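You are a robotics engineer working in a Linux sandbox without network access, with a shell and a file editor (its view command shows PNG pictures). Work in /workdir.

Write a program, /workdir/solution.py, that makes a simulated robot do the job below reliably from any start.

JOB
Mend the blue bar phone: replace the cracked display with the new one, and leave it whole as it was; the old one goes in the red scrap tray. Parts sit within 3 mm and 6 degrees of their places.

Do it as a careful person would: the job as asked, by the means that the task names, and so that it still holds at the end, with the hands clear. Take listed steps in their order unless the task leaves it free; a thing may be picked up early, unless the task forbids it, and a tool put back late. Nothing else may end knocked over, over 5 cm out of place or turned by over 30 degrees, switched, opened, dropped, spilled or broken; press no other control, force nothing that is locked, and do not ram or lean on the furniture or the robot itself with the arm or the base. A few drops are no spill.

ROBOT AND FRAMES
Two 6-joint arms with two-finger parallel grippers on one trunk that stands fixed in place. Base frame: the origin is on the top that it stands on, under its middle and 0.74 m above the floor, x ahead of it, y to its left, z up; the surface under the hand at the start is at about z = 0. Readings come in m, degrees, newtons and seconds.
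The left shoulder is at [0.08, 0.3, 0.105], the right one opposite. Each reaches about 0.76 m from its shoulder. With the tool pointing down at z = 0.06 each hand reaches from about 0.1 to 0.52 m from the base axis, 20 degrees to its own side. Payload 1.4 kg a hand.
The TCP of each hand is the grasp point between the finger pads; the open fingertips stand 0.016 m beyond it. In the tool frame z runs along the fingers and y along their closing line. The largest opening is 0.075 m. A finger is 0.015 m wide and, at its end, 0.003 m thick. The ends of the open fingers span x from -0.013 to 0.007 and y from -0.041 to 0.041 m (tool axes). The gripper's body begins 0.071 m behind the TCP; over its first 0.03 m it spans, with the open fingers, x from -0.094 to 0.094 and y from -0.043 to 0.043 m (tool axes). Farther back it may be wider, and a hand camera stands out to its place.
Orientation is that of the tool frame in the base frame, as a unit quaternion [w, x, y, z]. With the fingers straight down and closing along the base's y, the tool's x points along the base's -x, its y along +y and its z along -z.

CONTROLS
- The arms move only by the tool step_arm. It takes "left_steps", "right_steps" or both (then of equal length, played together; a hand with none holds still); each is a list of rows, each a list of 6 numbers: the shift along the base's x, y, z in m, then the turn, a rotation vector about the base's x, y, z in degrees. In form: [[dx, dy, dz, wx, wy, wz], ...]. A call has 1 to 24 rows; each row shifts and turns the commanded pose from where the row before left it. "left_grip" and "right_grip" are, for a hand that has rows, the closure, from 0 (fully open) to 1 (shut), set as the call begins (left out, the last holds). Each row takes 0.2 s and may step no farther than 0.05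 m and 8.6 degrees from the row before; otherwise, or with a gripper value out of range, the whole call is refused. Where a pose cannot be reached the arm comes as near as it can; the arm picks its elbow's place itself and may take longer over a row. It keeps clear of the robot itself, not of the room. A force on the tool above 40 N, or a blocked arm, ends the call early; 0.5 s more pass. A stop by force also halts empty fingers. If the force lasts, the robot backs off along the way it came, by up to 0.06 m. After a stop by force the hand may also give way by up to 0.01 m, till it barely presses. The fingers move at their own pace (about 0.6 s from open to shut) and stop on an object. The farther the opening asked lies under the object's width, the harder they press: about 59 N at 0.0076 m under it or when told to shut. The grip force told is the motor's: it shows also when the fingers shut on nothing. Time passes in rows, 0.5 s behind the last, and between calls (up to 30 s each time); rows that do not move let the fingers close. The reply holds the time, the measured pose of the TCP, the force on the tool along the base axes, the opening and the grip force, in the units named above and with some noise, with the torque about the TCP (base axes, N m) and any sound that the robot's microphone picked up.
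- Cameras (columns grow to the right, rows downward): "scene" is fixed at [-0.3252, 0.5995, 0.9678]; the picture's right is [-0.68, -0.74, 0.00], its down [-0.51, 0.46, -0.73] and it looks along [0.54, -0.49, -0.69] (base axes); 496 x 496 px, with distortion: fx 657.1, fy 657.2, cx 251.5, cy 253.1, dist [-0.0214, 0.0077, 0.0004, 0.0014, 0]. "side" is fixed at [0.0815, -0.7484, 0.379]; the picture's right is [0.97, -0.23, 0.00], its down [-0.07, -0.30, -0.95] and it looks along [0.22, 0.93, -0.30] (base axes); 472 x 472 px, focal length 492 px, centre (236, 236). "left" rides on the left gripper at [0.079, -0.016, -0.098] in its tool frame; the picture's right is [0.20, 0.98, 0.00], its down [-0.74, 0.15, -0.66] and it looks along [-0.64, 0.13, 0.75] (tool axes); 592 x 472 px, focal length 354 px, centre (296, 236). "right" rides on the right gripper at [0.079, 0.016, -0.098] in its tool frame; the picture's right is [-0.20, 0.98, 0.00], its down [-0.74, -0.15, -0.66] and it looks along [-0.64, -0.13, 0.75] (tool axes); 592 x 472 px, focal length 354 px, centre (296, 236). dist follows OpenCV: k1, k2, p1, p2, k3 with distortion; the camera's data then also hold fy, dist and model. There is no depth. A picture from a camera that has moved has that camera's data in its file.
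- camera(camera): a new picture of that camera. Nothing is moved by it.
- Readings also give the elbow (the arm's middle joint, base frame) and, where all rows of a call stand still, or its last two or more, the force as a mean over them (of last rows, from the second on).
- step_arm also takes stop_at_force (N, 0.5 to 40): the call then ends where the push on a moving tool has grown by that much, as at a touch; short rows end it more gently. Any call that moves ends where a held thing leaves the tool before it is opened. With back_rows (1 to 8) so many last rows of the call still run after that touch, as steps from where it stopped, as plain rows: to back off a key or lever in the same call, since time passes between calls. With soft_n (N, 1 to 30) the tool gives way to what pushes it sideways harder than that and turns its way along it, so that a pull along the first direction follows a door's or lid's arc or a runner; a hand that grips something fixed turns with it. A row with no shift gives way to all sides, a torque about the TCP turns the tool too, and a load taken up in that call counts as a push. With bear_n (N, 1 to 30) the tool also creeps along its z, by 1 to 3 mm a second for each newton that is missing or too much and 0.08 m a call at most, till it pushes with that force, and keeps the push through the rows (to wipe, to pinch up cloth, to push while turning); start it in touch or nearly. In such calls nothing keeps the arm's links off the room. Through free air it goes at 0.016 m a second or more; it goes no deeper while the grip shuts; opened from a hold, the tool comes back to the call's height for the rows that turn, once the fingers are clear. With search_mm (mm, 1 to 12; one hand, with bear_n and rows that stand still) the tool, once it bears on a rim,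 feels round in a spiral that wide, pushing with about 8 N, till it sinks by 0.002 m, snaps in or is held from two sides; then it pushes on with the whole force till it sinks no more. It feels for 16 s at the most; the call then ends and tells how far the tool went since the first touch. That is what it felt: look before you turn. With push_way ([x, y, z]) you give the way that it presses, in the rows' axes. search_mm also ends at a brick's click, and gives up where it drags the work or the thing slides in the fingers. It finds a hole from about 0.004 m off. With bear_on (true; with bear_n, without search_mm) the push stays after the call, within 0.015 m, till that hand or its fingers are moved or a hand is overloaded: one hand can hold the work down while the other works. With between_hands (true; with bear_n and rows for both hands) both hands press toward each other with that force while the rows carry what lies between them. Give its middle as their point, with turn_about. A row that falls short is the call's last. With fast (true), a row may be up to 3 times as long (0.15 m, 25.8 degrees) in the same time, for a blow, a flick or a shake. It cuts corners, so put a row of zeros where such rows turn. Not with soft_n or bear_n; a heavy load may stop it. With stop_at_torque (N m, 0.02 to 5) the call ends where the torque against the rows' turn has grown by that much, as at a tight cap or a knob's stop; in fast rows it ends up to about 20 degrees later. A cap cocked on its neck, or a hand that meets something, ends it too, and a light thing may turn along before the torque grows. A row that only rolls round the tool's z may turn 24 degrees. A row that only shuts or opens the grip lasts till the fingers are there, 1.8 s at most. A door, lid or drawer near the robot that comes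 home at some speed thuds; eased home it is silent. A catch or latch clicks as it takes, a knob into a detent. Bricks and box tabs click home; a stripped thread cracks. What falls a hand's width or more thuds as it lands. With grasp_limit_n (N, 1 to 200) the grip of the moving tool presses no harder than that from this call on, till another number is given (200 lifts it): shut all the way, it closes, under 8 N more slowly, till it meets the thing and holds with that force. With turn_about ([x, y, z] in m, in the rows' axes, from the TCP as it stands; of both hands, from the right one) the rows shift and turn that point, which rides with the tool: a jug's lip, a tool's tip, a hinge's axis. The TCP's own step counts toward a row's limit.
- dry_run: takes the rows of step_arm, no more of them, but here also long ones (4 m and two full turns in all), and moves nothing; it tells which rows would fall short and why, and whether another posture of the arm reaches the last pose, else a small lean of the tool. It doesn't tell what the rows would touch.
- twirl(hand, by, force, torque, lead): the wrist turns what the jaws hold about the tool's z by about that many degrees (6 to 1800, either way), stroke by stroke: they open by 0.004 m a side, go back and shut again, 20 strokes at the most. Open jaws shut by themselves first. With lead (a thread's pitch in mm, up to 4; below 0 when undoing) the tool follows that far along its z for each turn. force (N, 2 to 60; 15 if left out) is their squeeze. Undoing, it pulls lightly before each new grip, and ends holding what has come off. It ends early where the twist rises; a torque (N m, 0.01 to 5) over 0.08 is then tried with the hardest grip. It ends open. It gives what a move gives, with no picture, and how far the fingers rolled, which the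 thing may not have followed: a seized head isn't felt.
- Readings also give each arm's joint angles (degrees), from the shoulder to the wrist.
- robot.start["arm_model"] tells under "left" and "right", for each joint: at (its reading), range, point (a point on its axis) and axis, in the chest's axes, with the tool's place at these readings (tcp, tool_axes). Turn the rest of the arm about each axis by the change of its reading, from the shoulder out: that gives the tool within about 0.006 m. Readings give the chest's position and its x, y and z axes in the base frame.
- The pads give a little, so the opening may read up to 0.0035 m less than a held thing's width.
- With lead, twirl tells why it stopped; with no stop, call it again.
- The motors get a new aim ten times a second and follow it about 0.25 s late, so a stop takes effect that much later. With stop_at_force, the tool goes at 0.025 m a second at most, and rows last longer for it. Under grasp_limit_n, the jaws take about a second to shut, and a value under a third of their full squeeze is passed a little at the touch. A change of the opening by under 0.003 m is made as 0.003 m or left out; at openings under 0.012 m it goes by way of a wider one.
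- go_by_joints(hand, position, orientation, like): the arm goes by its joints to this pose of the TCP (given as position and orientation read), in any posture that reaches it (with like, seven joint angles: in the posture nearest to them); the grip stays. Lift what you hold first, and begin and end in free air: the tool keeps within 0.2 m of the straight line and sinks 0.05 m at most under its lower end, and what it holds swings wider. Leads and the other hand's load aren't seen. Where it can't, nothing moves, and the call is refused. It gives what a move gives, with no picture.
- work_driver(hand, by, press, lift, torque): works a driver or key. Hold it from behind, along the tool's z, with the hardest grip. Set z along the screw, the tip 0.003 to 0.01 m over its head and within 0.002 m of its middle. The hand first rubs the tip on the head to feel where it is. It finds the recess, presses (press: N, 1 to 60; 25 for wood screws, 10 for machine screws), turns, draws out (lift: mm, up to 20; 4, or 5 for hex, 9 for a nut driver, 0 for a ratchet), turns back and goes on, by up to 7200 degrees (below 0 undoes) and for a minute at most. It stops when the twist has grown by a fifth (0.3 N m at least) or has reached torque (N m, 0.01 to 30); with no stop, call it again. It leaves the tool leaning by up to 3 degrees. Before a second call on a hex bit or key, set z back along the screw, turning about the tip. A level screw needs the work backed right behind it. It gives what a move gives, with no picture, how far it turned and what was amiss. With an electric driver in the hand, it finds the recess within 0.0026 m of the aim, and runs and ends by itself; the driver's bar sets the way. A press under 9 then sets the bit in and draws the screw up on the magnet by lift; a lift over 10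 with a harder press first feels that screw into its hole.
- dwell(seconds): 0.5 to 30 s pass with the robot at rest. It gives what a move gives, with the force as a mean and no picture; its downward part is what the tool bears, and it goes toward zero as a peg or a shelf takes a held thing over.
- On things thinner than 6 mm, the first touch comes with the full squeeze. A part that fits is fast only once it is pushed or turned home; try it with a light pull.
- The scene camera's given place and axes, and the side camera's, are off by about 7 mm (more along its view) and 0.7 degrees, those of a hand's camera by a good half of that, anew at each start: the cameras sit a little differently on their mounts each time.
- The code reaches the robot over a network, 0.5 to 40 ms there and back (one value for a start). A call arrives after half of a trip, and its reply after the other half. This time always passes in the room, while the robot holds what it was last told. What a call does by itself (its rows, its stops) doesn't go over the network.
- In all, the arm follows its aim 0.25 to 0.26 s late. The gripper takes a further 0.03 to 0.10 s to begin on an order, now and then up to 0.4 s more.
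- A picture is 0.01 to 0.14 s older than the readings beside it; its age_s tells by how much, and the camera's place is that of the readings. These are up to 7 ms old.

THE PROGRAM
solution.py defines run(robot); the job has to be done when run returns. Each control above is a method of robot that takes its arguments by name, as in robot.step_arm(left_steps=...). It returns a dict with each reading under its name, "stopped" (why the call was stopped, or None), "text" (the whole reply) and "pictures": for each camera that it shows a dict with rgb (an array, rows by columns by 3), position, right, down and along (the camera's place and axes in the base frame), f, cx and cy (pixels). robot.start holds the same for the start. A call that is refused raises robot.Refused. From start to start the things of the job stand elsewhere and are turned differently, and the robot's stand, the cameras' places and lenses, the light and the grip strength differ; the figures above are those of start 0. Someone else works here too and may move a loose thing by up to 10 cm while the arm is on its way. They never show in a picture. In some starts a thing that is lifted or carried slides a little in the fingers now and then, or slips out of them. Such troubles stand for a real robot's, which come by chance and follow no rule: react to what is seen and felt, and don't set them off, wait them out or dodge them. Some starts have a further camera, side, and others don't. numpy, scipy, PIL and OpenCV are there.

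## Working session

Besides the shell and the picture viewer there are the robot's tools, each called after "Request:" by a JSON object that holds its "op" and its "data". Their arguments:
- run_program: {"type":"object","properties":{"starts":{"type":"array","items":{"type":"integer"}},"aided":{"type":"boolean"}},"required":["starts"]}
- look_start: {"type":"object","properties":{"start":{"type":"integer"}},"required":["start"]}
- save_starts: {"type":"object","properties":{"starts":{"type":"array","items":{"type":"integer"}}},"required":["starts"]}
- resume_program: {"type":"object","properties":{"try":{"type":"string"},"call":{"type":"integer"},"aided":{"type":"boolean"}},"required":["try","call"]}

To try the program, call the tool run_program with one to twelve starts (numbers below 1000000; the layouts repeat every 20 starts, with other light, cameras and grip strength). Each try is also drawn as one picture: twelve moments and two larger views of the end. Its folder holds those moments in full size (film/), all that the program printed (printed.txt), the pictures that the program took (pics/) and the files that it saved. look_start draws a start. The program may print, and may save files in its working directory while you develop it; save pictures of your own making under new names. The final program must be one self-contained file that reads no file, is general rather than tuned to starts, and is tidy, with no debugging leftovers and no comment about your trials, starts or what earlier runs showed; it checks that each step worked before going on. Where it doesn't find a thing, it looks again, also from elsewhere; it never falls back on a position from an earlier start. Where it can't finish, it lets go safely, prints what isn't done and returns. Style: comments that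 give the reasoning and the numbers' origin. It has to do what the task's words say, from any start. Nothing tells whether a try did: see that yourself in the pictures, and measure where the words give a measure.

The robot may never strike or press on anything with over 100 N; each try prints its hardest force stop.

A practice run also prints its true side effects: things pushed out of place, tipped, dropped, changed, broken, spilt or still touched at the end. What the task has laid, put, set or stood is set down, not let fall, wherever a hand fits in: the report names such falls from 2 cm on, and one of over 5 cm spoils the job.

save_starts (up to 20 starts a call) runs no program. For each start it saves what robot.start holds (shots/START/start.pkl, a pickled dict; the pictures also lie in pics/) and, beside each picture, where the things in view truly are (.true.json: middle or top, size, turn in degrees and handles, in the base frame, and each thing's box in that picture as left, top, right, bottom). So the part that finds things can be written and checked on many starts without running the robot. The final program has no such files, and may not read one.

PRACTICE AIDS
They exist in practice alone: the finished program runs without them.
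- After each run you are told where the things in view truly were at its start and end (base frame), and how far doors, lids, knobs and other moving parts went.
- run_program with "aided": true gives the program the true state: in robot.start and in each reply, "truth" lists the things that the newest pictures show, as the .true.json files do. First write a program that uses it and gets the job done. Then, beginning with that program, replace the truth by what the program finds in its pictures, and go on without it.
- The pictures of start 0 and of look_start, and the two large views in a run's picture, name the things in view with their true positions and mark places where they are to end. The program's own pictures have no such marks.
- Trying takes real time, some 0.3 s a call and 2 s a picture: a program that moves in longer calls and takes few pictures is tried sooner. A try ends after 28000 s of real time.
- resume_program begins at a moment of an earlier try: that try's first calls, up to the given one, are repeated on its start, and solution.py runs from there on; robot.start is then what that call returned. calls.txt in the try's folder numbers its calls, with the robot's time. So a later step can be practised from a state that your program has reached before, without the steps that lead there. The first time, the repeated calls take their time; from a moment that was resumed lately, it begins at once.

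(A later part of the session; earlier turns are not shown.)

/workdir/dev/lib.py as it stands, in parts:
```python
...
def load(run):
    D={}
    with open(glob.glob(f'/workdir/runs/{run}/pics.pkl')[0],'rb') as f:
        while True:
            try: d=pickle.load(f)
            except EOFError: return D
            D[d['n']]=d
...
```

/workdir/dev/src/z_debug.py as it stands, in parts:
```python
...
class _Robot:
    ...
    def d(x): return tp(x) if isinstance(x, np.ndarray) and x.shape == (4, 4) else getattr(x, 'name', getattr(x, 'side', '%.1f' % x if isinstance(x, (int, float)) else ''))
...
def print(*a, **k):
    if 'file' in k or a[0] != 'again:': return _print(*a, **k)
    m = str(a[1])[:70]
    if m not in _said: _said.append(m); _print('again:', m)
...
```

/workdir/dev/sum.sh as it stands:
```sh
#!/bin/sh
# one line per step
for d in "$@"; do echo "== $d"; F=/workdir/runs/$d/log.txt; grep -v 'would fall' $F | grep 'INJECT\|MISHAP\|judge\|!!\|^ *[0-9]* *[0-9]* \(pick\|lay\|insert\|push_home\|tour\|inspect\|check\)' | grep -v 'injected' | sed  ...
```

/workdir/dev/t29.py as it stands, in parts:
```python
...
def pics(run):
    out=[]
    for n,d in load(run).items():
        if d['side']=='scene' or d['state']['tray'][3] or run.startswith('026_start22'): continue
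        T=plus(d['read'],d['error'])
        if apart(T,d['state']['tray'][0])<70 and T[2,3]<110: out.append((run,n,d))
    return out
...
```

```bash
cd /workdir/runs; F='reaches\|route str\|would fall\|nudge\|relax\|skim\| lift'; grep -v "$F" 040_start50/log.txt | awk '($1>=168 && $1<=190) || ($1>=317 && $1<=382) || ($1>=1004)' | cut -c1-170; grep 'see cover' 040_start50/log.txt | grep -o '^ *[0-9]*\|true.*' | paste - - | uniq -f1
```

```text
 168   304    #39 see frame ok 0.95/0.00/1 (251 -183 0.0 y-2 t0.0) derr [0.1 1.0 0.0 0.8 -0.2 0.1] true(252 -183 0 y0 t0)
 168   304    misfit earpiec [0.26 0.00] [0.16 -0.22 0.00 0.00 0.00 -0.44] TRUE rel [-0.1 0.0 0.0] tilt 0 z [0.006, 0.011]
 168   304    confirm #39 earpiece True score 1.00
 168   304    judge earpiece frame TRUE rel [-0.1 0.0 0.0] tilt 0 z [0.006, 0.011]
 170   304    plan left grasp(0 3 19.6 y-90 t10.0) -> tray (289 248 4.0 y86 t0.0)
 170   304 pick  left cracked display (0 3 19.6 y-90 t10.0)
 170   304 park  right
 177   331    grip [57.9] -> 58.0 at (267 -43 91.6 y-92 t10.5)
 178   331    #40 see phone NO 0.59/0.41/25 (259 -81 0.0 y-2 t0.0) derr [0.0 0.0 0.0 0.0 0.0 0.0] true(256 -80 8 y0 t0)
 178   331 MISHAP the phone is not where it was
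 180   331    plan left grasp(-3 0 19.6 y0 t10.0) -> tray (289 248 4.0 y-4 t0.0)
 180   331 pick  left cracked display (-3 0 19.6 y0 t10.0)
 182   339    grip [53.6] -> 54.0 at (254 -56 89.8 y-2 t9.9)
 183   339    #41 see phone NO 0.31/0.31/25 (259 -81 0.0 y-2 t0.0) derr [0.0 0.0 0.0 0.0 0.0 0.0] true(256 -80 8 y0 t0)
 183   339 MISHAP the phone is not where it was
 185   339    plan left grasp(0 -0 19.0 y-180 t0.0) -> tray (289 248 4.0 y176 t0.0)
 185   339 pick  left cracked display (0 -0 19.0 y-180 t0.0)
 189   354    grip [53.6] -> 54.0 at (267 -55 91.3 y178 t0.4)
 190   354    #42 see phone ok 0.87/0.38/25 (259 -81 0.0 y-2 t0.0) derr [-20.6 -37.2 -18.1 1.5 0.8 3.7] true(256 -80 8 y0 t0)
 317   529    plan right grasp(-1 0 17.6 y-0 t0.5) -> phone (283 -81 16.3 y-2 t0.0)
 317   529 insert  right new display
 318   534    !! stopped in row 14 (right hand): the held thing left the tool; the commanded pose is now the measured one []
 318   534 MISHAP the right arm: stopped in row 14 (right hand): the held thing left the tool; the commanded pose is now the measured one
 318   534 inspect  new display (215 -14 0.0 y70 t0.8) 140.0 3.0
 321   540    grip [75.0] -> 75.0 at (156 -118 134.1 y60 t0.2)
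 322   540    #67 see phone ok 0.99/0.00/1 (259 -81 0.0 y-2 t0.0) derr [1.8 0.9 2.6 -1.1 -0.4 -0.1] true(256 -80 8 y0 t0)
 322   540    #67 see new dis ok 0.99/0.30/2 (221 -4 2.6 y86 t1.5) derr [-0.0 -0.0 -0.0 -0.0 0.0 -0.0] true(216 -4 0 y87 t0)
 322   540    #67 see phone ok 0.99/0.00/1 (259 -81 0.0 y-2 t0.0) derr [0.0 0.0 0.0 -0.0 -0.0 0.0] true(256 -80 8 y0 t0)
 322   540    #67 see new dis ok 0.98/0.00/1 (220 -5 3.2 y86 t1.9) derr [0.0 -0.0 -0.0 -0.0 0.0 -0.0] true(216 -4 0 y87 t0)
 324   540    plan right grasp(-0 0 19.0 y0 t0.0) -> phone (283 -81 16.3 y-2 t0.0)
 324   540 pick  right new display (-0 0 19.0 y0 t0.0)
 326   545    grip [53.6] -> 54.0 at (206 -34 78.9 y85 t1.8)
 327   545    #68 see phone ok 0.96/0.13/2 (259 -81 0.0 y-2 t0.0) derr [5.2 -3.1 -1.6 0.1 -0.2 -0.1] true(256 -80 8 y0 t0)
 327   545    #68 see new dis ok 0.98/0.00/1 (222 -5 1.9 y85 t1.2) derr [-0.0 0.0 0.0 0.0 0.0 0.0] true(216 -4 0 y87 t0)
 327   545    #68 see phone ok 0.96/0.00/1 (259 -81 0.0 y-2 t0.0) derr [0.0 -0.0 -0.0 -0.0 -0.0 -0.0] true(256 -80 8 y0 t0)
 327   545    #68 see new dis ok 0.98/0.00/1 (222 -5 1.8 y85 t1.3) derr [-0.0 0.0 0.0 0.0 0.0 0.0] true(216 -4 0 y87 t0)
 329   549    grip [49.6] -> 50.1 at (222 -5 32.3 y85 t1.2)
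 330   549    #69 see phone ok 0.99/0.00/1 (259 -81 0.0 y-2 t0.0) derr [2.3 -0.9 -0.8 -0.5 0.3 -0.0] true(256 -80 8 y0 t0)
 330   549    #69 see new dis ok 0.99/0.00/1 (222 -4 0.9 y85 t1.1) derr [0.0 -0.0 0.0 0.0 -0.0 -0.0] true(216 -4 0 y87 t0)
 330   549    #69 see phone ok 0.99/0.00/1 (259 -81 0.0 y-2 t0.0) derr [-0.0 0.0 -0.0 -0.0 0.0 0.0] true(256 -80 8 y0 t0)
 330   549    #69 see new dis ok 0.99/0.00/1 (222 -4 0.9 y85 t1.1) derr [-0.0 0.0 0.0 0.0 0.0 -0.0] true(216 -4 0 y87 t0)
 331   550    settle [1.5 -0.9 9.8 0.6 -0.4 -0.2]
 333   551    #70 see phone ok 0.99/0.00/1 (259 -81 0.0 y-2 t0.0) derr [0.0 -0.2 -0.1 -0.2 -0.1 0.0] true(256 -80 8 y0 t0)
 333   551    #70 see new dis ok 0.98/0.00/1 (222 -4 0.9 y85 t1.5) derr [0.0 0.0 0.0 0.0 -0.0 -0.0] true(216 -4 0 y87 t0)
 333   551    #70 see phone ok 0.99/0.00/1 (259 -81 0.0 y-2 t0.0) derr [-0.0 0.0 -0.0 -0.0 -0.0 -0.0] true(256 -80 8 y0 t0)
 333   551    #70 see new dis ok 0.98/0.00/1 (222 -4 0.9 y85 t1.5) derr [-0.0 0.0 0.0 0.0 0.0 0.0] true(216 -4 0 y87 t0)
 336   554    settle [0.3 -0.1 9.7 0.1 -0.3 -0.0]
 338   555    #71 see phone ok 0.98/0.00/1 (259 -81 0.0 y-2 t0.0) derr [0.3 -0.1 -0.1 0.0 -0.1 -0.1] true(256 -80 8 y0 t0)
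 338   555    #71 see new dis ok 0.99/0.00/1 (222 -4 0.8 y85 t1.6) derr [-0.0 0.0 0.0 0.0 0.0 0.0] true(216 -4 0 y87 t0)
 338   555    #71 see phone ok 0.99/0.00/1 (259 -81 0.0 y-2 t0.0) derr [0.0 0.0 -0.0 -0.0 -0.0 -0.0] true(256 -80 8 y0 t0)
 338   555    #71 see new dis ok 0.99/0.00/1 (222 -4 0.8 y85 t1.6) derr [0.0 0.0 0.0 0.0 -0.0 0.0] true(216 -4 0 y87 t0)
 341   557    settle [0.7 -0.2 9.6 0.1 -0.2 -0.0]
 343   558    #72 see phone ok 0.98/0.00/1 (259 -81 0.0 y-2 t0.0) derr [-0.2 0.2 0.1 0.1 0.0 0.2] true(256 -80 8 y0 t0)
 343   558    #72 see new dis ok 1.00/0.00/1 (222 -4 0.8 y85 t1.4) derr [0.0 -0.0 -0.0 -0.0 -0.0 -0.0] true(216 -4 0 y87 t0)
 343   558    #72 see phone ok 0.98/0.00/1 (259 -81 0.0 y-2 t0.0) derr [-0.0 0.0 -0.0 -0.0 -0.0 0.0] true(256 -80 8 y0 t0)
 343   558    #72 see new dis ok 1.00/0.00/1 (222 -4 0.8 y85 t1.4) derr [0.0 -0.0 0.0 -0.0 -0.0 -0.0] true(216 -4 0 y87 t0)
 346   561    settle [0.2 0.1 9.7 0.1 -0.2 0.1]
 348   562    #73 see phone ok 0.98/0.00/1 (259 -81 0.0 y-2 t0.0) derr [0.1 -0.2 -0.0 -0.1 -0.0 -0.1] true(256 -80 8 y0 t0)
 348   562    #73 see new dis ok 1.00/0.00/1 (222 -4 0.8 y85 t1.5) derr [-0.0 0.0 -0.0 0.0 0.0 0.0] true(216 -4 0 y87 t0)
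 348   562    #73 see phone ok 0.98/0.00/1 (259 -81 0.0 y-2 t0.0) derr [0.0 0.0 -0.0 -0.0 0.0 -0.0] true(256 -80 8 y0 t0)
 348   562    #73 see new dis ok 0.99/0.00/1 (222 -4 0.8 y85 t1.5) derr [-0.0 -0.0 0.0 -0.0 0.0 0.0] true(216 -4 0 y87 t0)
 348   562    steer [0.8 1.2 10.3 0.2 0.1 0.1]
 348   562 MISHAP the fingers cannot get round the new display
 350   562    plan left grasp(0 -0 19.0 y-180 t0.0) -> phone (283 -81 16.3 y-2 t0.0)
 350   562 pick  left new display (0 -0 19.0 y-180 t0.0)
 350   562 park  right
 354   576    grip [10.0] -> 10.0 at (191 400 144.9 y35 t0.3)
 358   590    grip [53.6] -> 54.0 at (208 25 75.4 y-95 t1.5)
 359   590    #74 see phone ok 0.98/0.26/2 (259 -81 0.0 y-2 t0.0) derr [3.4 -0.1 -2.6 1.3 -1.3 0.3] true(256 -80 8 y0 t0)
 359   590    #74 see new dis ok 0.99/0.00/1 (222 -3 1.0 y85 t0.2) derr [-0.0 -0.0 0.0 -0.0 -0.0 -0.0] true(216 -4 0 y87 t0)
 359   590    #74 see phone ok 0.98/0.00/1 (259 -81 0.0 y-2 t0.0) derr [-0.0 -0.0 -0.0 0.0 -0.0 0.0] true(256 -80 8 y0 t0)
 359   590    #74 see new dis ok 0.99/0.00/1 (222 -3 1.0 y85 t0.2) derr [0.0 -0.0 -0.0 -0.0 -0.0 0.0] true(216 -4 0 y87 t0)
 361   594    grip [49.6] -> 50.1 at (221 0 31.7 y-95 t0.2)
 362   594    #75 see phone ok 0.99/0.00/1 (259 -81 0.0 y-2 t0.0) derr [-1.3 -0.5 -0.0 -0.0 0.1 -0.2] true(256 -80 8 y0 t0)
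 362   594    #75 see new dis ok 0.99/0.00/1 (222 -3 0.8 y85 t0.5) derr [-0.0 -0.0 0.0 -0.0 -0.0 0.0] true(216 -4 0 y87 t0)
 362   594    #75 see phone ok 0.99/0.00/1 (259 -81 0.0 y-2 t0.0) derr [-0.0 0.0 -0.0 0.0 0.0 -0.0] true(256 -80 8 y0 t0)
 362   594    #75 see new dis ok 0.98/0.00/1 (222 -3 0.6 y85 t1.3) derr [-0.0 -0.0 0.0 -0.0 0.0 -0.0] true(216 -4 0 y87 t0)
 363   595    settle [-1.9 2.6 9.4 -0.1 0.4 -0.3]
 365   596    #76 see phone ok 0.99/0.00/1 (259 -81 0.0 y-2 t0.0) derr [0.1 -0.4 -0.1 -0.1 -0.0 0.2] true(256 -80 8 y0 t0)
 365   596    #76 see new dis ok 0.97/0.00/1 (222 -3 0.6 y85 t1.2) derr [0.0 0.0 -0.0 0.0 -0.0 0.0] true(216 -4 0 y87 t0)
 365   596    #76 see phone ok 0.99/0.00/1 (259 -81 0.0 y-2 t0.0) derr [-0.0 -0.0 -0.0 -0.0 0.0 0.0] true(256 -80 8 y0 t0)
 365   596    #76 see new dis ok 0.96/0.00/1 (222 -3 0.6 y85 t1.2) derr [-0.0 0.0 0.0 0.0 0.0 -0.0] true(216 -4 0 y87 t0)
 368   599    settle [-0.5 1.0 9.6 0.2 0.2 0.2]
 370   600    #77 see phone ok 0.98/0.00/1 (259 -81 0.0 y-2 t0.0) derr [-0.3 0.2 -0.3 0.1 -0.1 0.1] true(256 -80 8 y0 t0)
 370   600    #77 see new dis ok 0.97/0.00/1 (222 -4 0.4 y86 t1.2) derr [0.0 0.0 0.0 0.0 0.0 0.0] true(216 -4 0 y87 t0)
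 370   600    #77 see phone ok 0.98/0.00/1 (259 -81 0.0 y-2 t0.0) derr [-0.0 -0.0 -0.0 0.0 -0.0 0.0] true(256 -80 8 y0 t0)
 370   600    #77 see new dis ok 0.97/0.00/1 (222 -4 0.4 y86 t1.2) derr [-0.0 0.0 0.0 -0.0 0.0 -0.0] true(216 -4 0 y87 t0)
 373   602    settle [-1.2 1.1 9.6 0.1 0.2 -0.0]
 375   603    #78 see phone ok 0.98/0.00/1 (259 -81 0.0 y-2 t0.0) derr [-0.1 0.0 0.1 0.0 -0.1 -0.0] true(256 -80 8 y0 t0)
 375   603    #78 see new dis ok 0.98/0.00/1 (222 -3 0.7 y86 t1.4) derr [-0.0 -0.0 -0.0 -0.0 0.0 -0.0] true(216 -4 0 y87 t0)
 375   603    #78 see phone ok 0.98/0.00/1 (259 -81 0.0 y-2 t0.0) derr [-0.0 0.0 0.0 0.0 -0.0 -0.0] true(256 -80 8 y0 t0)
 375   603    #78 see new dis ok 0.98/0.00/1 (222 -3 0.7 y86 t1.4) derr [-0.0 -0.0 -0.0 -0.0 0.0 -0.0] true(216 -4 0 y87 t0)
 378   606    settle [-0.7 1.1 9.3 0.4 0.1 0.1]
 380   607    #79 see phone ok 0.98/0.00/1 (259 -81 0.0 y-2 t0.0) derr [-0.2 0.0 0.4 -0.0 0.1 -0.0] true(256 -80 8 y0 t0)
 380   607    #79 see new dis ok 0.98/0.00/1 (222 -3 0.8 y86 t1.4) derr [0.0 -0.0 -0.0 -0.0 -0.0 0.0] true(216 -4 0 y87 t0)
 380   607    #79 see phone ok 0.98/0.00/1 (259 -81 0.0 y-2 t0.0) derr [-0.0 0.0 0.0 0.0 0.0 0.0] true(256 -80 8 y0 t0)
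 380   607    #79 see new dis ok 0.98/0.00/1 (222 -3 1.0 y85 t0.4) derr [0.0 0.0 -0.0 0.0 -0.0 0.0] true(216 -4 0 y87 t0)
 380   607    steer [1.4 0.6 10.3 0.7 1.5 0.6]
 380   607 MISHAP the fingers cannot get round the new display
 382   607    plan right grasp(-9 0 19.0 y0 t0.0) -> phone (283 -81 16.3 y-2 t0.0)
 382   607 pick  right new display (-9 0 19.0 y0 t0.0)
 382   607 park  left
1041  1181    plan left grasp(-18 24 20.5 y0 t0.0) -> table (271 44 0.0 y2 t0.0)
1041  1181 pick  left cover (-18 24 20.5 y0 t0.0)
1041  1181 park  right
1047  1206    grip [22.4] -> 22.0 at (177 88 76.6 y2 t0.4)
1048  1206    #164 see cover ok 0.99/0.57/17 (126 19 0.0 y0 t0.0) derr [-0.6 -0.4 3.4 -0.7 0.4 -0.1] true(121 13 0 y2 t0)
1048  1206 MISHAP the cover has moved
1066  1206    plan right grasp(-15 -24 21.1 y-180 t10.0) -> table (172 137 0.0 y-90 t0.0)
1066  1206 pick  right cover (-15 -24 21.1 y-180 t10.0)
1066  1206 park  left
1073  1236    grip [22.4] -> 22.4 at (117 -36 76.8 y180 t10.0)
1074  1236    #165 see cover ok 0.98/0.54/2 (119 14 0.0 y0 t0.0) derr [0.8 -0.7 -5.5 -1.2 -0.9 -0.2] true(121 13 0 y2 t0)
1076  1239    grip [18.4] -> 18.3 at (105 -11 40.5 y-180 t9.8)
1077  1239    #166 see cover ok 0.91/0.00/16 (117 15 0.0 y0 t0.0) derr [0.6 -0.3 -1.0 0.1 -0.2 0.1] true(121 13 0 y2 t0)
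1078  1241    !! None ["right hand out of reach, approached as far as the arm can: row 2 (row 2: the arm would meet the robot's body; short by 0.005 m and 0.0 degrees)"]
1079  1242    !! None ["right hand out of reach, approached as far as the arm can: row 1 (row 1: the arm would meet the robot's body; short by 0.004 m and 1.0 degrees)"]
1079  1242 MISHAP the right arm is at the end of its reach
1091  1242 park  right
  71	  81
true(231 -80 23 y4 t0)	  81
true(231 -80 23 y4 t0)	  90
true(231 -80 23 y4 t0)	  95
true(231 -80 23 y4 t0)	  98
true(231 -80 23 y4 t0)	 106
true(231 -80 23 y4 t0)	 110
 113	 123
true(208 37 0 y3 t0)	1048
true(121 13 0 y2 t0)	1074
true(121 13 0 y2 t0)	1077
true(121 13 0 y2 t0)	
```

```bash
cd /workdir/dev; cat lib.py | head -60; python3 - <<'E'
exec(open('/workdir/dev/lib.py').read())
D=load('040_start50'); last=None
for n in sorted(D):
    t=D[n]['truth'].get('blue front cover')
    if t and (t['centre'],t['yaw'])!=last:
        last=(t['centre'],t['yaw']); print(n,last,D[n]['side'],D[n].get('read',np.eye(4))[:3,3].round())
E
```

```text
import pickle,glob,sys,os,time
from PIL import Image
for f in('a_geom','b_models','c_vision','d_arm','e_bench','f_job'): exec(open(f'/workdir/dev/src/{f}.py').read())
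np.set_printoptions(suppress=True,linewidth=200,precision=1)
I=np.eye(4)
class FR:
    start=pickle.load(open('/workdir/shots/0/start.pkl','rb'))
    def camera(s,camera): return dict(pictures={camera:s.pic})
def load(run):
    D={}
    with open(glob.glob(f'/workdir/runs/{run}/pics.pkl')[0],'rb') as f:
        while True:
            try: d=pickle.load(f)
            except EOFError: return D
            D[d['n']]=d
def restore(d):
    """job and picture as they were when picture d was taken"""
    r=FR(); r.pic=dict(d['pic'],rgb=cv2.imdecode(d['pic']['rgb'],1)); j=Job(r)
    B={t.name:t for t in j.things+[j.table]}; B.update({a.side:a for a in j.arms})
    if d['side']!='scene':
        a=B[d['side']]; a.read,a.error,a.mount,a.width=d['read'],d['error'],d['mount'],d['width']; p=a.photo()
    else: p=Picture(r.pic,camera_pose(r.pic))
    for t in j.things:
        if t.name not in d['state']: continue
        T,b,f,lost=d['state'][t.name]
        if b: t.put(B[b],T,next(F for F in(FIXED,LEVEL,ASKEW,HELD) if F[2]==0 and f[2]==0 and (F[0]==0)==(f[0]==0) or (F==f).all()))
        t.lost=lost
    return j,p,B
def edges_of(j,p,t,T):
    return j.edges(p,t,T,False)
def draw(p,sets,s=3,box=None,pad=25):
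    uvs=[p.project(apply(T,e[:,:3])) for e,T in sets]
    if box is None: A=np.concatenate(uvs); box=np.r_[np.maximum(A.min(0)-pad,0),A.max(0)+pad].astype(int)
    l,t,r,b=box
    im=cv2.resize(p.rgb[t:b,l:r].clip(0,255).astype(np.uint8),None,fx=s,fy=s,interpolation=cv2.INTER_CUBIC)
    for (e,T),uv in zip(sets,uvs):
        if not len(e): continue
        f,a,w=p.trace(e,T,2); m=((uv-f)*a).sum(1)
        for (u,v),ok in zip(uv,(w>0)&(abs(m)<1)): cv2.circle(im,(int((u-l+.5)*s),int((v-t+.5)*s)),1,(0,255,0) if ok else (255,0,255),-1)
    return im
def mont(ims,cols,f='/tmp/m.png',size=None,labels=None):
    if size: ims=[cv2.resize(i,None,fx=size/max(i.shape),fy=size/max(i.shape),interpolation=cv2.INTER_AREA) for i in ims]
    h=max(i.shape[0] for i in ims); w=max(i.shape[1] for i in ims); M=np.zeros((h*((len(ims)+cols-1)//cols),w*cols,3),np.uint8)
    for k,i in enumerate(ims):
        M[k//cols*h:k//cols*h+i.shape[0],k%cols*w:k%cols*w+i.shape[1]]=i
        if labels: cv2.putText(M,str(labels[k]),(k%cols*w+3,k//cols*h+14),0,.5,(255,255,0))
    Image.fromarray(M).save(f)
def replay(d,name,radius=0):
    j,p,B=restore(d); t=B[name]; F=[]; sg=j.sighting
    j.sighting=lambda *a:(F.append(sg(*a)),F[-1])[1]
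    cam=p.camera.copy(); ok=j.see(p,t,radius); b=max(F,key=lambda f:f.score)
    X=p.camera@inv(cam)@b.seen
    return j,p,t,X,ok,b.score
1 ([0.256, -0.08, 0.023], -90.0) right [ 191. -401.  145.]
22 ([0.256, -0.08, 0.032], -90.0) right [257. -73.  46.]
23 ([0.231, -0.08, 0.029], -86.0) left [148.  15. 133.]
28 ([0.231, -0.08, 0.037], -86.0) right [232. -73.  51.]
29 ([0.21, 0.036, 0.015], -87.0) right [208.  47.  32.]
30 ([0.208, 0.037, 0.006], -87.0) right [197.  22.  72.]
40 ([0.134, 0.014, 0.006], -87.0) left [238. -94.  82.]
50 ([0.134, 0.015, 0.006], -86.0) left [205. -34.  43.]
59 ([0.132, 0.013, 0.006], -87.0) right [156. -48. 136.]
62 ([0.13, 0.011, 0.006], -88.0) right [209.  64.  25.]
64 ([0.129, 0.011, 0.006], -88.0) right [208.  63.  25.]
71 ([0.128, 0.011, 0.006], -88.0) right [211.   5.  34.]
77 ([0.129, 0.01, 0.006], -88.0) left [210. -17.  34.]
79 ([0.129, 0.009, 0.006], -88.0) left [211. -17.  34.]
82 ([0.129, 0.01, 0.006], -88.0) right [210.  -5.  33.]
83 ([0.129, 0.009, 0.006], -88.0) right [210.  -5.  33.]
88 ([0.129, 0.01, 0.006], -88.0) right [213.  -1.  36.]
89 ([0.129, 0.01, 0.006], -87.0) right [212.  -0.  36.]
91 ([0.129, 0.011, 0.006], -87.0) right [212.   0.  36.]
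94 ([0.129, 0.01, 0.006], -87.0) left [208. -27.  34.]
103 ([0.129, 0.011, 0.006], -87.0) right [211.  -4.  34.]
107 ([0.129, 0.01, 0.006], -87.0) left [212. -16.  34.]
112 ([0.129, 0.011, 0.006], -87.0) right [214.  -2.  36.]
113 ([0.128, 0.012, 0.006], -87.0) right [212.   0.  36.]
116 ([0.127, 0.012, 0.006], -87.0) left [198. -11.  78.]
118 ([0.128, 0.012, 0.006], -87.0) left [211. -26.  32.]
119 ([0.128, 0.013, 0.006], -87.0) left [210. -26.  33.]
122 ([0.127, 0.013, 0.006], -87.0) right [195. -33.  79.]
130 ([0.127, 0.012, 0.006], -87.0) left [213. -10.  38.]
132 ([0.127, 0.011, 0.006], -87.0) left [212. -13.  38.]
133 ([0.127, 0.01, 0.006], -87.0) left [213. -13.  38.]
134 ([0.128, 0.01, 0.006], -87.0) left [200.   8.  82.]
142 ([0.121, 0.013, 0.006], -88.0) right [210.  -0.  26.]
```

```bash
cd /workdir/dev; cat moved.py; F='reaches\|route str\|would fall\|nudge\|relax\|skim\| lift'; grep -v "$F" ../runs/040_start50/log.txt | awk '($1>=73 && $1<=95)' | cut -c1-170
```

```text
# when did things move (aided runs)
exec(open('/workdir/dev/lib.py').read())
for run in sys.argv[1:]:
    D=load(run); last={}
    for n,d in D.items():
        for k,t in d['truth'].items():
            if any(w in k for w in('leaflet','tray','pressure','gold','white','rest')):
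                c=np.array(t['centre'])*1e3
                if k in last and norm(c-last[k])>1.5: print(run,n,k,last[k],c,d['side'],d['read'][:3,3] if 'read' in d else '')
                last[k]=c
  73   167    INJECT drop at row 3 of 14
  75   167 MISHAP the right arm: injected: the held thing left the tool
  75   167 inspect  cover (219 -81 0.0 y4 t0.4) 140.0 3.0
  76   167 park  right
  81   190    #23 see phone NO 0.51/0.40/25 (259 -81 0.0 y-2 t0.0) derr [0.0 0.0 0.0 0.0 0.0 0.0] true(256 -80 8 y0 t0)
  81   190    #23 see frame ok 0.83/0.80/25 (259 -81 16.3 y-2 t0.0) derr [17.0 41.2 8.8 1.9 -0.7 -4.4] true(256 -80 16 y0 t0)
  81   190    #23 see cover ok 0.92/0.66/57 (245 -53 38.5 y-2 t1.9) derr [0.0 0.0 -0.1 0.0 0.0 0.0] true(231 -80 23 y4 t0)
  81   190    #23 see phone NO 0.52/0.50/25 (259 -81 0.0 y-2 t0.0) derr [0.0 0.0 0.0 0.0 0.0 0.0] true(256 -80 8 y0 t0)
  81   190    #23 see frame NO 0.40/0.28/25 (259 -81 16.3 y-2 t0.0) derr [0.0 0.0 0.0 0.0 0.0 0.0] true(256 -80 16 y0 t0)
  81   190    #23 see cover ok 0.91/0.64/19 (245 -53 38.6 y-2 t1.9) derr [0.0 -0.0 -0.0 0.0 0.0 0.0] true(231 -80 23 y4 t0)
  83   190    plan right grasp(-0 0 20.5 y0 t0.0) -> table (232 41 0.0 y-2 t0.0)
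  83   190 pick  right cover (-0 0 20.5 y0 t0.0)
  83   190 park  left
  86   210    grip [10.0] -> 10.0 at (192 -400 144.9 y-35 t0.4)
  89   222    grip [70.1] -> 70.5 at (227 -75 114.6 y-2 t1.9)
  90   222    #24 see phone ok 0.70/0.48/25 (259 -81 0.0 y-2 t0.0) derr [-0.5 2.1 1.0 0.1 0.2 0.1] true(256 -80 8 y0 t0)
  90   222    #24 see cover ok 0.99/0.54/3 (233 -80 23.7 y2 t0.5) derr [-0.0 -0.0 0.0 -0.0 0.0 -0.0] true(231 -80 23 y4 t0)
  90   222    #24 see phone ok 0.97/0.00/1 (259 -81 0.0 y-2 t0.0) derr [0.1 0.1 -0.1 -0.1 0.0 -0.0] true(256 -80 8 y0 t0)
  90   222    #24 see cover ok 0.99/0.00/1 (233 -80 23.6 y2 t0.5) derr [0.0 -0.0 0.0 -0.0 -0.0 -0.0] true(231 -80 23 y4 t0)
  90   222 MISHAP the cover has moved
  92   222    plan right grasp(-0 0 20.5 y0 t0.0) -> table (208 41 0.0 y2 t0.0)
  92   222 pick  right cover (-0 0 20.5 y0 t0.0)
  94   228    grip [70.1] -> 70.5 at (218 -103 99.8 y2 t0.7)
  95   228    #25 see phone ok 1.00/0.00/1 (259 -81 0.0 y-2 t0.0) derr [-1.4 0.4 -0.1 0.1 -0.2 0.0] true(256 -80 8 y0 t0)
  95   228    #25 see cover ok 1.00/0.00/1 (233 -80 23.3 y2 t0.3) derr [0.0 0.0 0.0 0.0 -0.0 0.0] true(231 -80 23 y4 t0)
  95   228    #25 see phone ok 1.00/0.00/1 (259 -81 0.0 y-2 t0.0) derr [-0.0 -0.0 -0.0 0.0 -0.0 -0.0] true(256 -80 8 y0 t0)
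  95   228    #25 see cover ok 1.00/0.00/1 (233 -80 23.3 y2 t0.3) derr [0.0 0.0 0.0 0.0 -0.0 0.0] true(231 -80 23 y4 t0)
```

```bash
cd /workdir/dev; cat > moved2.py <<'E'
# things that moved while the program thought they lay still (aided runs)
import pickle,glob,sys,numpy as np
N={'blue front cover':'cover','steel inner frame':'frame','new display':'new display','red scrap tray':'tray'}
for f in sorted(glob.glob('/workdir/runs/%s/pics.pkl'%sys.argv[1])):
    last={}; out=[]; n=0
    with open(f,'rb') as h:
        while True:
            try: d=pickle.load(h)
            except Exception: break
            n+=1
            if not isinstance(d,dict) or 'state' not in d: continue
            for k,t in d['truth'].items():
                if k in('number keypad','call key strip','earpiece','cracked display','rear housing','scrap tray'): continue
                c=np.array(t['centre'])*1e3; s=d['state'].get(N.get(k))
                still=s is None or (s[1] in('table',None) and s[2][2]==0)
                if k in last and last[k][1] and still and np.linalg.norm(c-last[k][0])>12: out.append('%d %s %s->%s'%(d['n'],k[:14],last[k][0][:2],c[:2]))
                last[k]=(c,still)
    if out: print(f.split('/')[3],out[:4])
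E
python3 moved2.py '0[1-4]*'; ls ../runs | wc -l; ls -d ../runs/*/pics.pkl | sed 's/.*start//; s/\/.*//' | sort -n | uniq | tr '\n' ' '
```

```text
018_start2 ['40 bar phone leaf [561.  95.]->[573.  97.]']
020_start29 ['46 new display [339. -29.]->[307.  28.]']
026_start19 ['203 steel inner fr [195.  35.]->[197.  11.]']
027_start18 ['46 bar phone leaf [419. -84.]->[428. -93.]']
027_start23 ['48 red scrap tray [231. 332.]->[295. 143.]', '49 red scrap tray [295. 143.]->[269. 137.]', '50 red scrap tray [269. 137.]->[333. 142.]', '52 red scrap tray [334. 142.]->[283. 130.]']
036_start38 ['29 bar phone leaf [411. -85.]->[423. -93.]']
038_start38 ['40 bar phone leaf [411. -85.]->[430. -91.]', '41 bar phone leaf [430. -91.]->[457. -90.]']
040_start50 ['40 blue front cov [208.  37.]->[134.  14.]']
93
0 1 2 3 4 5 7 10 11 12 13 14 15 16 17 18 19 21 22 23 26 27 28 29 33 38 39 42 43 44 45 46 47 48 49 50 
```

```bash
cd /workdir/dev; python3 moved.py 038_start38 036_start38 027_start18 018_start2 039_start44 2>&1 | cut -c1-150; F='reaches\|route str\|would fall\|nudge\|relax\|skim\| lift'; grep -v "$F" ../runs/038_start38/log.txt | awk '($1>=149 && $1<=215)' | grep -v 'see phone\|settle' | cut -c1-150 | head -30; grep -v "$F" ../runs/027_start23/log.txt | grep -A12 '#4[6-9] ' | grep -v settle | cut -c1-150 | head -40
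```

```text
038_start38 40 bar phone leaflet [411. -85. 133.] [430. -91. 133.] right [ 259.7 -144.5   98. ]
038_start38 41 bar phone leaflet [430. -91. 133.] [457. -90. 133.] right [ 264.8 -128.7   58.4]
038_start38 42 bar phone leaflet [457. -90. 133.] [459. -90. 133.] right [ 265.7 -126.5   52.1]
038_start38 49 bar phone leaflet [462. -89. 133.] [464. -89. 133.] right [ 263.6 -127.2   48.5]
038_start38 50 bar phone leaflet [464. -89. 133.] [468. -89. 133.] right [ 262.  -127.9   42.1]
036_start38 29 bar phone leaflet [411. -85. 133.] [423. -93. 133.] right [ 200.7 -230.8   27.5]
036_start38 50 bar phone leaflet [423. -93. 133.] [425. -94. 133.] right [ 197.1 -128.    47.4]
027_start18 37 bar phone leaflet [411. -84. 133.] [414. -84. 133.] right [ 243.7 -184.8   27.8]
027_start18 41 bar phone leaflet [414. -84. 133.] [419. -84. 133.] right [ 262.5 -262.2   30. ]
027_start18 46 bar phone leaflet [419. -84. 133.] [428. -93. 133.] right [ 203.  -265.1   76.9]
027_start18 98 bar phone leaflet [429. -93. 133.] [431. -95. 133.] right [ 201.6 -264.7   77.4]
018_start2 40 bar phone leaflet [561.  95. 133.] [573.  97. 133.] right [ 463.4 -166.    36.9]
018_start2 41 bar phone leaflet [573.  97. 133.] [576.  97. 133.] right [ 462.3 -166.3   25.5]
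039_start44 20 bar phone leaflet [442. 130. 133.] [443. 132. 133.] right [ 306.5 -129.8   55.4]
039_start44 21 bar phone leaflet [443. 132. 133.] [444. 134. 133.] right [ 307.3 -128.1   35.5]
039_start44 45 bar phone leaflet [444. 135. 133.] [449. 140. 133.] right [ 331.4 -127.4   33.4]
 149   244    #39 see earpiec ok 0.79/0.59/25 (256 -131 23.1 y-1 t0.1) derr [0.0 0.0 -0.0 0.0 -0.0 -0.0] true(258 -127 23 y2 t3)
 149   244    #39 see earpiec ok 0.79/0.57/25 (256 -131 23.1 y-2 t0.1) derr [0.0 0.0 -0.0 0.0 -0.0 -0.0] true(258 -127 23 y2 t3)
 149   244    steer [0.7 0.1 0.3 0.1 0.2 0.1]
 150   250    grip [0.0 15.0] -> 22.0 at (255 -133 41.0 y-1 t0.2)
 151   252    grip [37.3] -> 37.2 at (255 -133 41.0 y-1 t0.3)
 151   252 MISHAP the fingers missed the earpiece
 152   252 push_home  right earpiece (5 0 19.7 y0 t20.0)
 154   256    grip [41.3] -> 41.0 at (257 -150 98.2 y-1 t19.1)
 155   256    #40 see earpiec ok 0.78/0.69/41 (256 -134 23.7 y-3 t0.2) derr [-0.0 0.0 -0.0 0.0 0.0 -0.0] true(258 -131 23 y1 t1)
 155   256    #40 see earpiec ok 0.78/0.78/25 (256 -134 23.3 y-3 t0.2) derr [-0.0 0.0 -0.0 0.0 0.0 -0.0] true(258 -131 23 y1 t1)
 157   260    grip [37.3] -> 37.2 at (263 -133 59.0 y-1 t18.9)
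 158   260    #41 see earpiec ok 1.00/0.00/1 (255 -134 23.1 y-0 t0.5) derr [-0.0 0.0 -0.1 0.0 0.0 -0.0] true(258 -131 23 y1 t1)
 158   260    #41 see earpiec ok 1.00/0.00/1 (255 -134 23.1 y-0 t0.5) derr [-0.0 0.0 -0.0 0.0 0.0 -0.0] true(258 -131 23 y1 t1)
 161   264    #42 see earpiec ok 1.00/0.00/1 (255 -134 23.2 y-0 t0.5) derr [-0.1 0.0 -0.1 0.0 0.0 0.0] true(258 -131 23 y1 t1)
 161   264    #42 see earpiec ok 0.97/0.00/1 (255 -134 23.0 y-0 t0.5) derr [-0.0 0.0 -0.0 0.0 0.0 0.0] true(258 -131 23 y1 t1)
 165   269    #43 see earpiec ok 0.97/0.69/15 (255 -134 23.6 y-1 t1.0) derr [-0.0 0.0 -0.1 0.0 0.0 -0.0] true(258 -131 23 y1 t1)
 165   269    #43 see earpiec ok 0.92/0.69/25 (255 -134 23.0 y-1 t0.7) derr [-0.0 0.0 -0.0 0.0 0.0 -0.0] true(258 -131 23 y1 t1)
 170   274    #44 see earpiec ok 1.00/0.00/1 (255 -134 23.0 y-0 t0.6) derr [-0.1 0.0 -0.2 0.0 0.0 -0.0] true(258 -131 23 y1 t1)
 170   274    #44 see earpiec ok 1.00/0.00/1 (256 -134 23.0 y-0 t0.6) derr [-0.0 0.0 -0.0 0.0 0.0 -0.0] true(258 -131 23 y1 t1)
 175   279    #45 see earpiec ok 1.00/0.00/1 (255 -134 23.0 y-0 t0.5) derr [-0.1 0.0 -0.1 0.0 0.0 -0.0] true(258 -131 23 y1 t1)
 175   279    #45 see earpiec ok 1.00/0.00/1 (255 -134 23.0 y-0 t0.5) derr [-0.0 0.0 -0.0 0.0 0.0 0.0] true(258 -131 23 y1 t1)
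 180   284    #46 see earpiec ok 0.97/0.00/4 (255 -134 23.7 y-1 t0.5) derr [-0.0 0.0 -0.1 0.0 0.0 -0.0] true(258 -131 23 y1 t1)
 180   284    #46 see earpiec ok 0.97/0.78/15 (255 -134 23.1 y-1 t0.7) derr [-0.0 0.0 -0.0 0.0 0.0 -0.0] true(258 -131 23 y1 t1)
 185   289    #47 see earpiec ok 1.00/0.00/1 (255 -134 23.1 y0 t0.6) derr [-0.1 0.0 -0.2 0.0 0.0 -0.0] true(258 -131 23 y1 t1)
 185   289    #47 see earpiec ok 1.00/0.00/1 (256 -134 23.1 y0 t0.6) derr [-0.0 0.0 -0.0 0.0 0.0 0.0] true(258 -131 23 y1 t1)
 190   294    #48 see earpiec ok 1.00/0.00/1 (255 -134 23.1 y0 t0.6) derr [-0.1 0.0 -0.2 0.0 0.0 0.0] true(258 -131 23 y1 t1)
 190   294    #48 see earpiec ok 1.00/0.00/1 (255 -134 23.1 y0 t0.6) derr [-0.0 0.0 -0.0 0.0 0.0 -0.0] true(258 -131 23 y1 t1)
 195   300    #49 see earpiec ok 1.00/0.00/2 (255 -134 23.1 y-1 t0.6) derr [-0.0 0.0 -0.1 0.0 0.0 -0.0] true(258 -131 23 y1 t1)
 195   300    #49 see earpiec ok 0.97/0.67/4 (255 -134 23.3 y-1 t0.6) derr [-0.0 0.0 -0.0 0.0 0.0 -0.0] true(258 -131 23 y1 t1)
 205   309    #50 see earpiec ok 1.00/0.00/1 (255 -134 23.1 y-0 t0.4) derr [-0.1 0.0 -0.1 0.0 0.0 -0.0] true(258 -130 23 y1 t0)
 212   384    #46 see cracked ok 0.94/0.49/25 in hand [-1.3 -0.1 -18.9 7.1 7.3 89.5]
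 213   384    plan left grasp(0 2 18.8 y-90 t9.2) -> tray (234 335 4.0 y142 t0.0)
 213   384 lay  left cracked display tray (234 335 4.0 y142 t0.0)
 218   402    #47 see cracked ok 0.87/0.76/25 in hand [-0.9 -0.2 -19.0 7.3 7.5 89.5]
 218   402    #47 see tray NO 0.53/0.51/29 (234 335 0.0 y-68 t0.0) derr [0.0 0.0 0.0 0.0 0.0 0.0] true(231 332 0 y25 t0)
 218   402 MISHAP the tray is not where it was
 219   402    plan left grasp(0 2 18.9 y-90 t9.5) -> table (325 131 0.0 y111 t0.0)
 219   402 lay  left cracked display table (325 131 0.0 y111 t0.0)
 222   411    #48 see cracked ok 0.93/0.55/25 in hand [-1.2 -0.2 -18.9 6.7 7.2 89.2]
 224   414    touch_down lag 12.4 f [-0.9 0.3 7.7] miss [0.0 -0.5 16.4 -0.4 -0.6 -0.1]
 224   414 MISHAP something is in the way of the cracked display
 225   414    plan left grasp(0 2 18.9 y-89 t8.9) -> table (283 122 0.0 y111 t0.0)
 225   414 lay  left cracked display table (283 122 0.0 y111 t0.0)
 227   416    #49 see cracked ok 0.96/0.00/1 in hand [-1.1 -0.1 -18.9 6.0 5.8 89.4]
 229   418    touch_down lag 12.2 f [-2.0 1.5 7.2] miss [4.8 -0.4 16.2 -0.5 -0.8 0.2]
 229   418 MISHAP something is in the way of the cracked display
 230   418    plan left grasp(0 1 18.9 y-90 t7.6) -> table (358 134 0.0 y112 t0.0)
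 230   418 lay  left cracked display table (358 134 0.0 y112 t0.0)
 232   420    #50 see cracked ok 0.97/0.00/1 in hand [-0.7 -0.1 -18.7 2.4 0.4 89.6]
 235   423    touch_down lag 12.7 f [-4.0 0.8 6.5] miss [-1.7 0.6 14.7 0.1 1.0 -0.1]
 235   423 MISHAP something is in the way of the cracked display
 236   423    plan left grasp(0 -0 18.7 y-90 t2.2) -> table (358 131 0.0 y81 t0.0)
 236   423 lay  left cracked display table (358 131 0.0 y81 t0.0)
 238   425    #51 see cracked ok 0.95/0.00/1 in hand [-0.6 -0.1 -18.5 1.4 -0.7 89.8]
 241   428    touch_down lag 12.3 f [-1.8 -0.6 6.2] miss [-2.5 2.2 14.3 0.5 0.6 -0.2]
 241   428 MISHAP something is in the way of the cracked display
```

View /workdir/runs/038_start38/film.png

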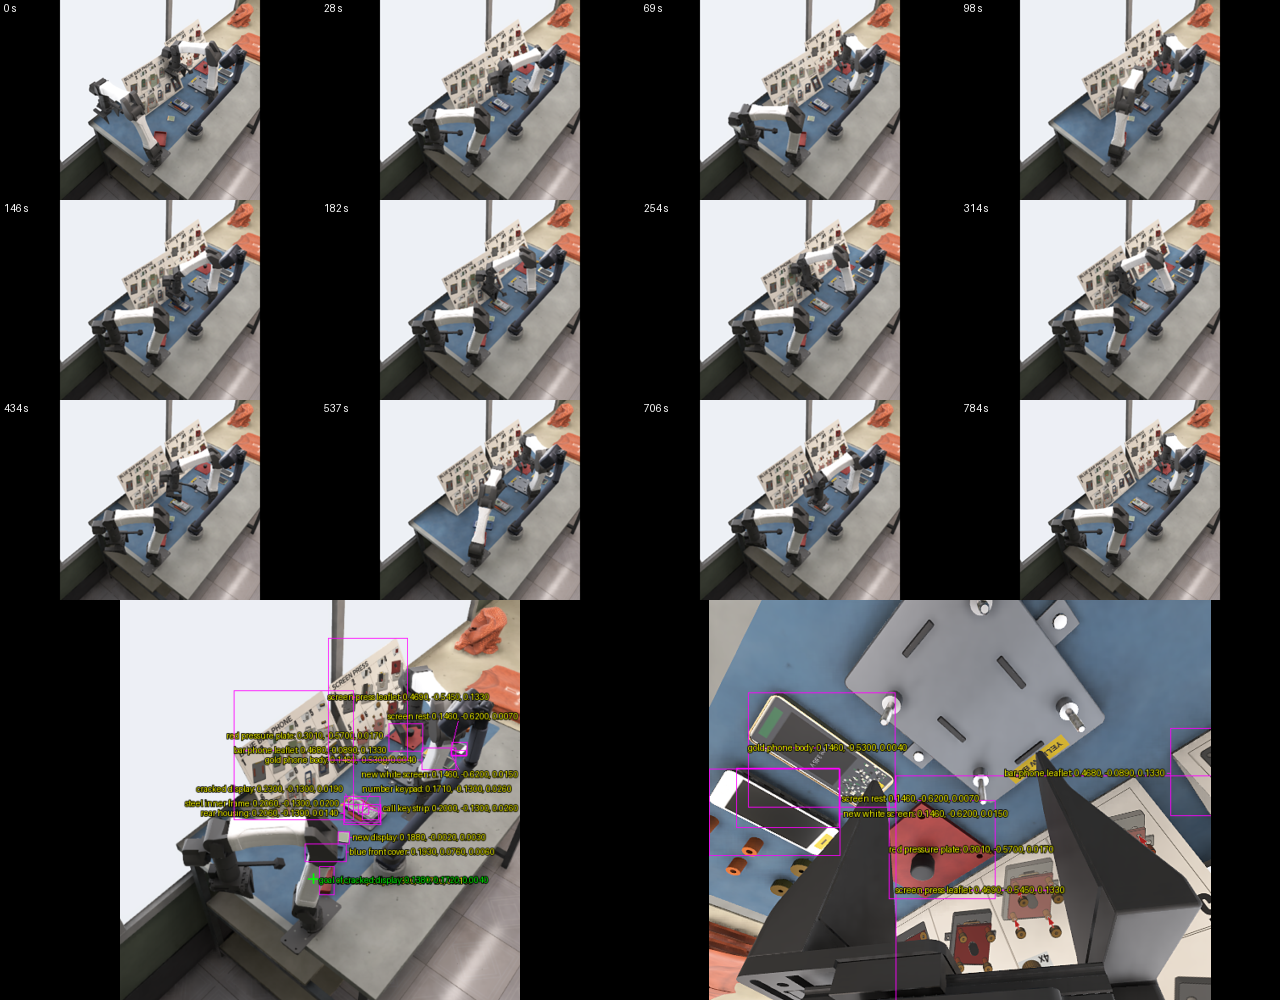

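```bash
cd /workdir/dev; sh sum.sh 040_start48 040_start49 | grep -v 'check\|judge [kse]'; F='reaches\|route str\|would fall\|nudge\|relax\|skim\| lift\|settle'; for r in 48 49; do grep -v "$F" ../runs/040_start$r/log.txt | grep -B5 'cover is not where\|get round' | cut -c1-170; done
```

```text
== 040_start48
72 INJECT drop at row 9 of 16
74 inspect cover (281 -193 0.0 y3 t0.5) 140.0 3.0
80 pick right cover (-0 0 20.5 y0 t0.0)
90 MISHAP the cover is not where it was
90 inspect cover (286 -209 3.9 y8 t5.5) 140.0 3.0
96 pick right cover (25 0 20.5 y0 t0.0)
116 lay right cover table (334 -271 0.0 y8 t0.0)
133 pick right frame (-8 0 18.3 y0 t0.0)
161 !! None ['heard: pop']
163 lay right frame table (322 -40 0.0 y-2 t0.0)
221 pick right cracked display (-0 0 19.0 y0 t0.0)
267 lay right cracked display table (265 23 0.0 y28 t0.0)
268 INJECT drop at row 6 of 24
282 inspect cracked display (330 -145 0.0 y2 t0.8) 140.0 3.0
341 pick right cracked display (-0 0 19.0 y0 t0.0)
384 lay right cracked display table (262 32 0.0 y30 t0.0)
398 pick left cracked display (0 0 19.0 y-90 t0.0)
418 lay left cracked display tray (298 148 4.0 y75 t0.0)
436 pick right new display (-0 -3 19.6 y-90 t10.0)
455 insert right new display
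456 INJECT drop at row 18 of 24
466 inspect new display (211 -86 0.0 y78 t0.2) 140.0 3.0
477 pick right new display (-0 0 19.0 y0 t0.0)
496 insert right new display
546 judge new display table [0.0 0.0 0.0] tilt 0 z016
548 pick right new display (-0 0 19.0 y0 t0.0)
576 insert right new display
605 judge new display phone [1.0 0.0 0.0] tilt 0 z016
620 pick right frame (22 -22 18.3 y0 t0.0)
643 lay right frame table (202 -181 0.0 y-3 t0.0)
660 pick right frame (-8 0 18.3 y0 t0.0)
675 insert right frame
697 !! None ['heard: snap']
702 judge frame phone [0.0 0.0 0.0] tilt 0 z016
714 pick right cover (-18 -24 20.5 y0 t0.0)
740 lay right cover table (220 11 0.0 y39 t0.0)
754 pick right cover (-0 0 20.5 y0 t0.0)
774 insert right cover
775 INJECT drop at row 9 of 20
777 inspect cover (217 -122 0.0 y19 t0.2) 140.0 3.0
793 pick right cover (-0 0 20.5 y0 t0.0)
814 insert right cover
862 !! None ['heard: snap']
867 judge cover phone [0.0 0.0 -1.0] tilt 0 z016
== 040_start49
78 INJECT drop at row 7 of 14
80 inspect cover (225 -67 0.0 y1 t0.3) 140.0 3.0
89 pick left cover (-0 0 20.5 y0 t0.0)
135 lay left cover table (205 20 0.0 y-0 t0.0)
152 pick right frame (-8 0 18.3 y0 t0.0)
169 !! None ['heard: pop']
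171 lay right frame table (259 -241 0.0 y-1 t0.0)
199 pick left cracked display (0 3 19.6 y-90 t10.0)
221 lay left cracked display tray (256 264 4.0 y78 t0.0)
223 INJECT drop at row 4 of 22
225 inspect cracked display (216 143 0.0 y35 t0.2) 140.0 3.0
233 pick left cracked display (0 0 19.0 y-90 t0.0)
253 lay left cracked display tray (256 264 4.0 y78 t0.0)
268 pick right new display (-0 -0 19.0 y90 t0.0)
298 insert right new display
299 INJECT drop at row 23 of 24
308 inspect new display (216 -115 0.0 y-4 t0.2) 140.0 3.0
317 pick right new display (-0 -0 19.0 y90 t0.0)
335 insert right new display
357 judge new display phone [0.0 0.0 0.0] tilt 0 z016
375 pick right frame (22 22 18.3 y0 t0.0)
402 lay right frame table (130 -85 0.0 y58 t0.0)
419 pick right frame (-8 0 18.3 y0 t0.0)
434 insert right frame
454 !! None ['heard: snap']
459 judge frame phone [0.0 0.0 0.0] tilt 0 z016
491 pick right cover (-18 -24 20.5 y0 t0.0)
522 lay right cover table (130 -85 0.0 y61 t0.0)
539 pick right cover (-0 0 20.5 y0 t0.0)
561 insert right cover
562 INJECT drop at row 10 of 17
564 inspect cover (213 -121 0.0 y17 t0.3) 140.0 3.0
574 pick left cover (0 -0 20.5 y-180 t0.0)
581 MISHAP the cover is not where it was
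581 inspect cover (263 -90 15.8 y-176 t32.4) 140.0 3.0
588 pick left cover (-0 0 20.5 y0 t0.0)
614 MISHAP the fingers cannot get round the cover
616 pick left cover (25 0 20.5 y0 t0.0)
648 lay left cover table (268 104 0.0 y4 t0.0)
681 pick right cover (-0 0 20.5 y0 t0.0)
701 insert right cover
722 !! None ['heard: snap']
727 judge cover phone [0.0 0.0 0.0] tilt 0 z016
  83   172    #24 see cover ok 0.98/0.00/1 (286 -211 3.2 y8 t5.8) derr [0.0 -0.0 -0.0 -0.0 -0.0 0.0] true(278 -197 0 y11 t6)
  85   176    grip [66.1] -> 66.0 at (283 -217 42.4 y8 t5.7)
  86   176    #25 see cover ok 0.97/0.00/1 (286 -209 3.9 y8 t5.5) derr [-0.1 -0.7 -0.3 -0.1 0.1 -0.1] true(278 -197 0 y11 t6)
  86   176    #25 see cover ok 0.98/0.00/1 (286 -209 3.9 y8 t5.5) derr [-0.0 0.0 0.0 0.0 0.0 0.0] true(278 -197 0 y11 t6)
  90   179    #26 see cover NO 0.35/0.34/19 (286 -209 3.9 y8 t5.5) derr [0.0 0.0 0.0 0.0 0.0 0.0] true(276 -193 -1 y8 t23)
  90   179 MISHAP the cover is not where it was
 578   805    #98 see phone ok 0.66/0.51/25 (257 -132 0.0 y-1 t0.0) derr [-2.1 -6.1 -1.0 -0.6 2.3 -1.4] true(256 -130 8 y0 t0)
 578   805    #98 see cover ok 0.72/0.46/25 (263 -90 15.8 y-176 t32.4) derr [0.0 0.0 0.0 0.0 -0.0 0.0] true(209 -91 0 y6 t33)
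 580   814    grip [66.1] -> 66.0 at (262 -68 50.2 y5 t32.7)
 581   814    #99 see phone ok 0.70/0.44/25 (257 -132 0.0 y-1 t0.0) derr [0.7 0.1 -1.8 0.0 0.0 0.1] true(256 -130 8 y0 t0)
 581   814    #99 see cover NO 0.62/0.45/25 (263 -90 15.8 y-176 t32.4) derr [0.0 0.0 0.0 0.0 0.0 0.0] true(209 -91 0 y6 t33)
 581   814 MISHAP the cover is not where it was
--
 614   870    #106 see phone ok 0.84/0.57/25 (257 -132 0.0 y-1 t0.0) derr [-0.2 0.2 0.1 0.0 0.1 -0.0] true(256 -130 8 y0 t0)
 614   870    #106 see cover ok 0.89/0.52/19 (211 -95 15.5 y4 t32.6) derr [0.0 -0.0 -0.0 -0.0 -0.0 -0.0] true(209 -91 0 y6 t33)
 614   870    #106 see phone ok 0.84/0.45/25 (257 -132 0.0 y-1 t0.0) derr [-0.0 0.0 0.1 0.0 0.0 0.0] true(256 -130 8 y0 t0)
 614   870    #106 see cover ok 0.89/0.56/22 (211 -95 15.6 y4 t32.6) derr [0.0 -0.0 -0.0 0.0 -0.0 0.0] true(209 -91 0 y6 t33)
 614   870    steer [1.3 0.8 3.1 0.1 0.1 0.2]
 614   870 MISHAP the fingers cannot get round the cover
```

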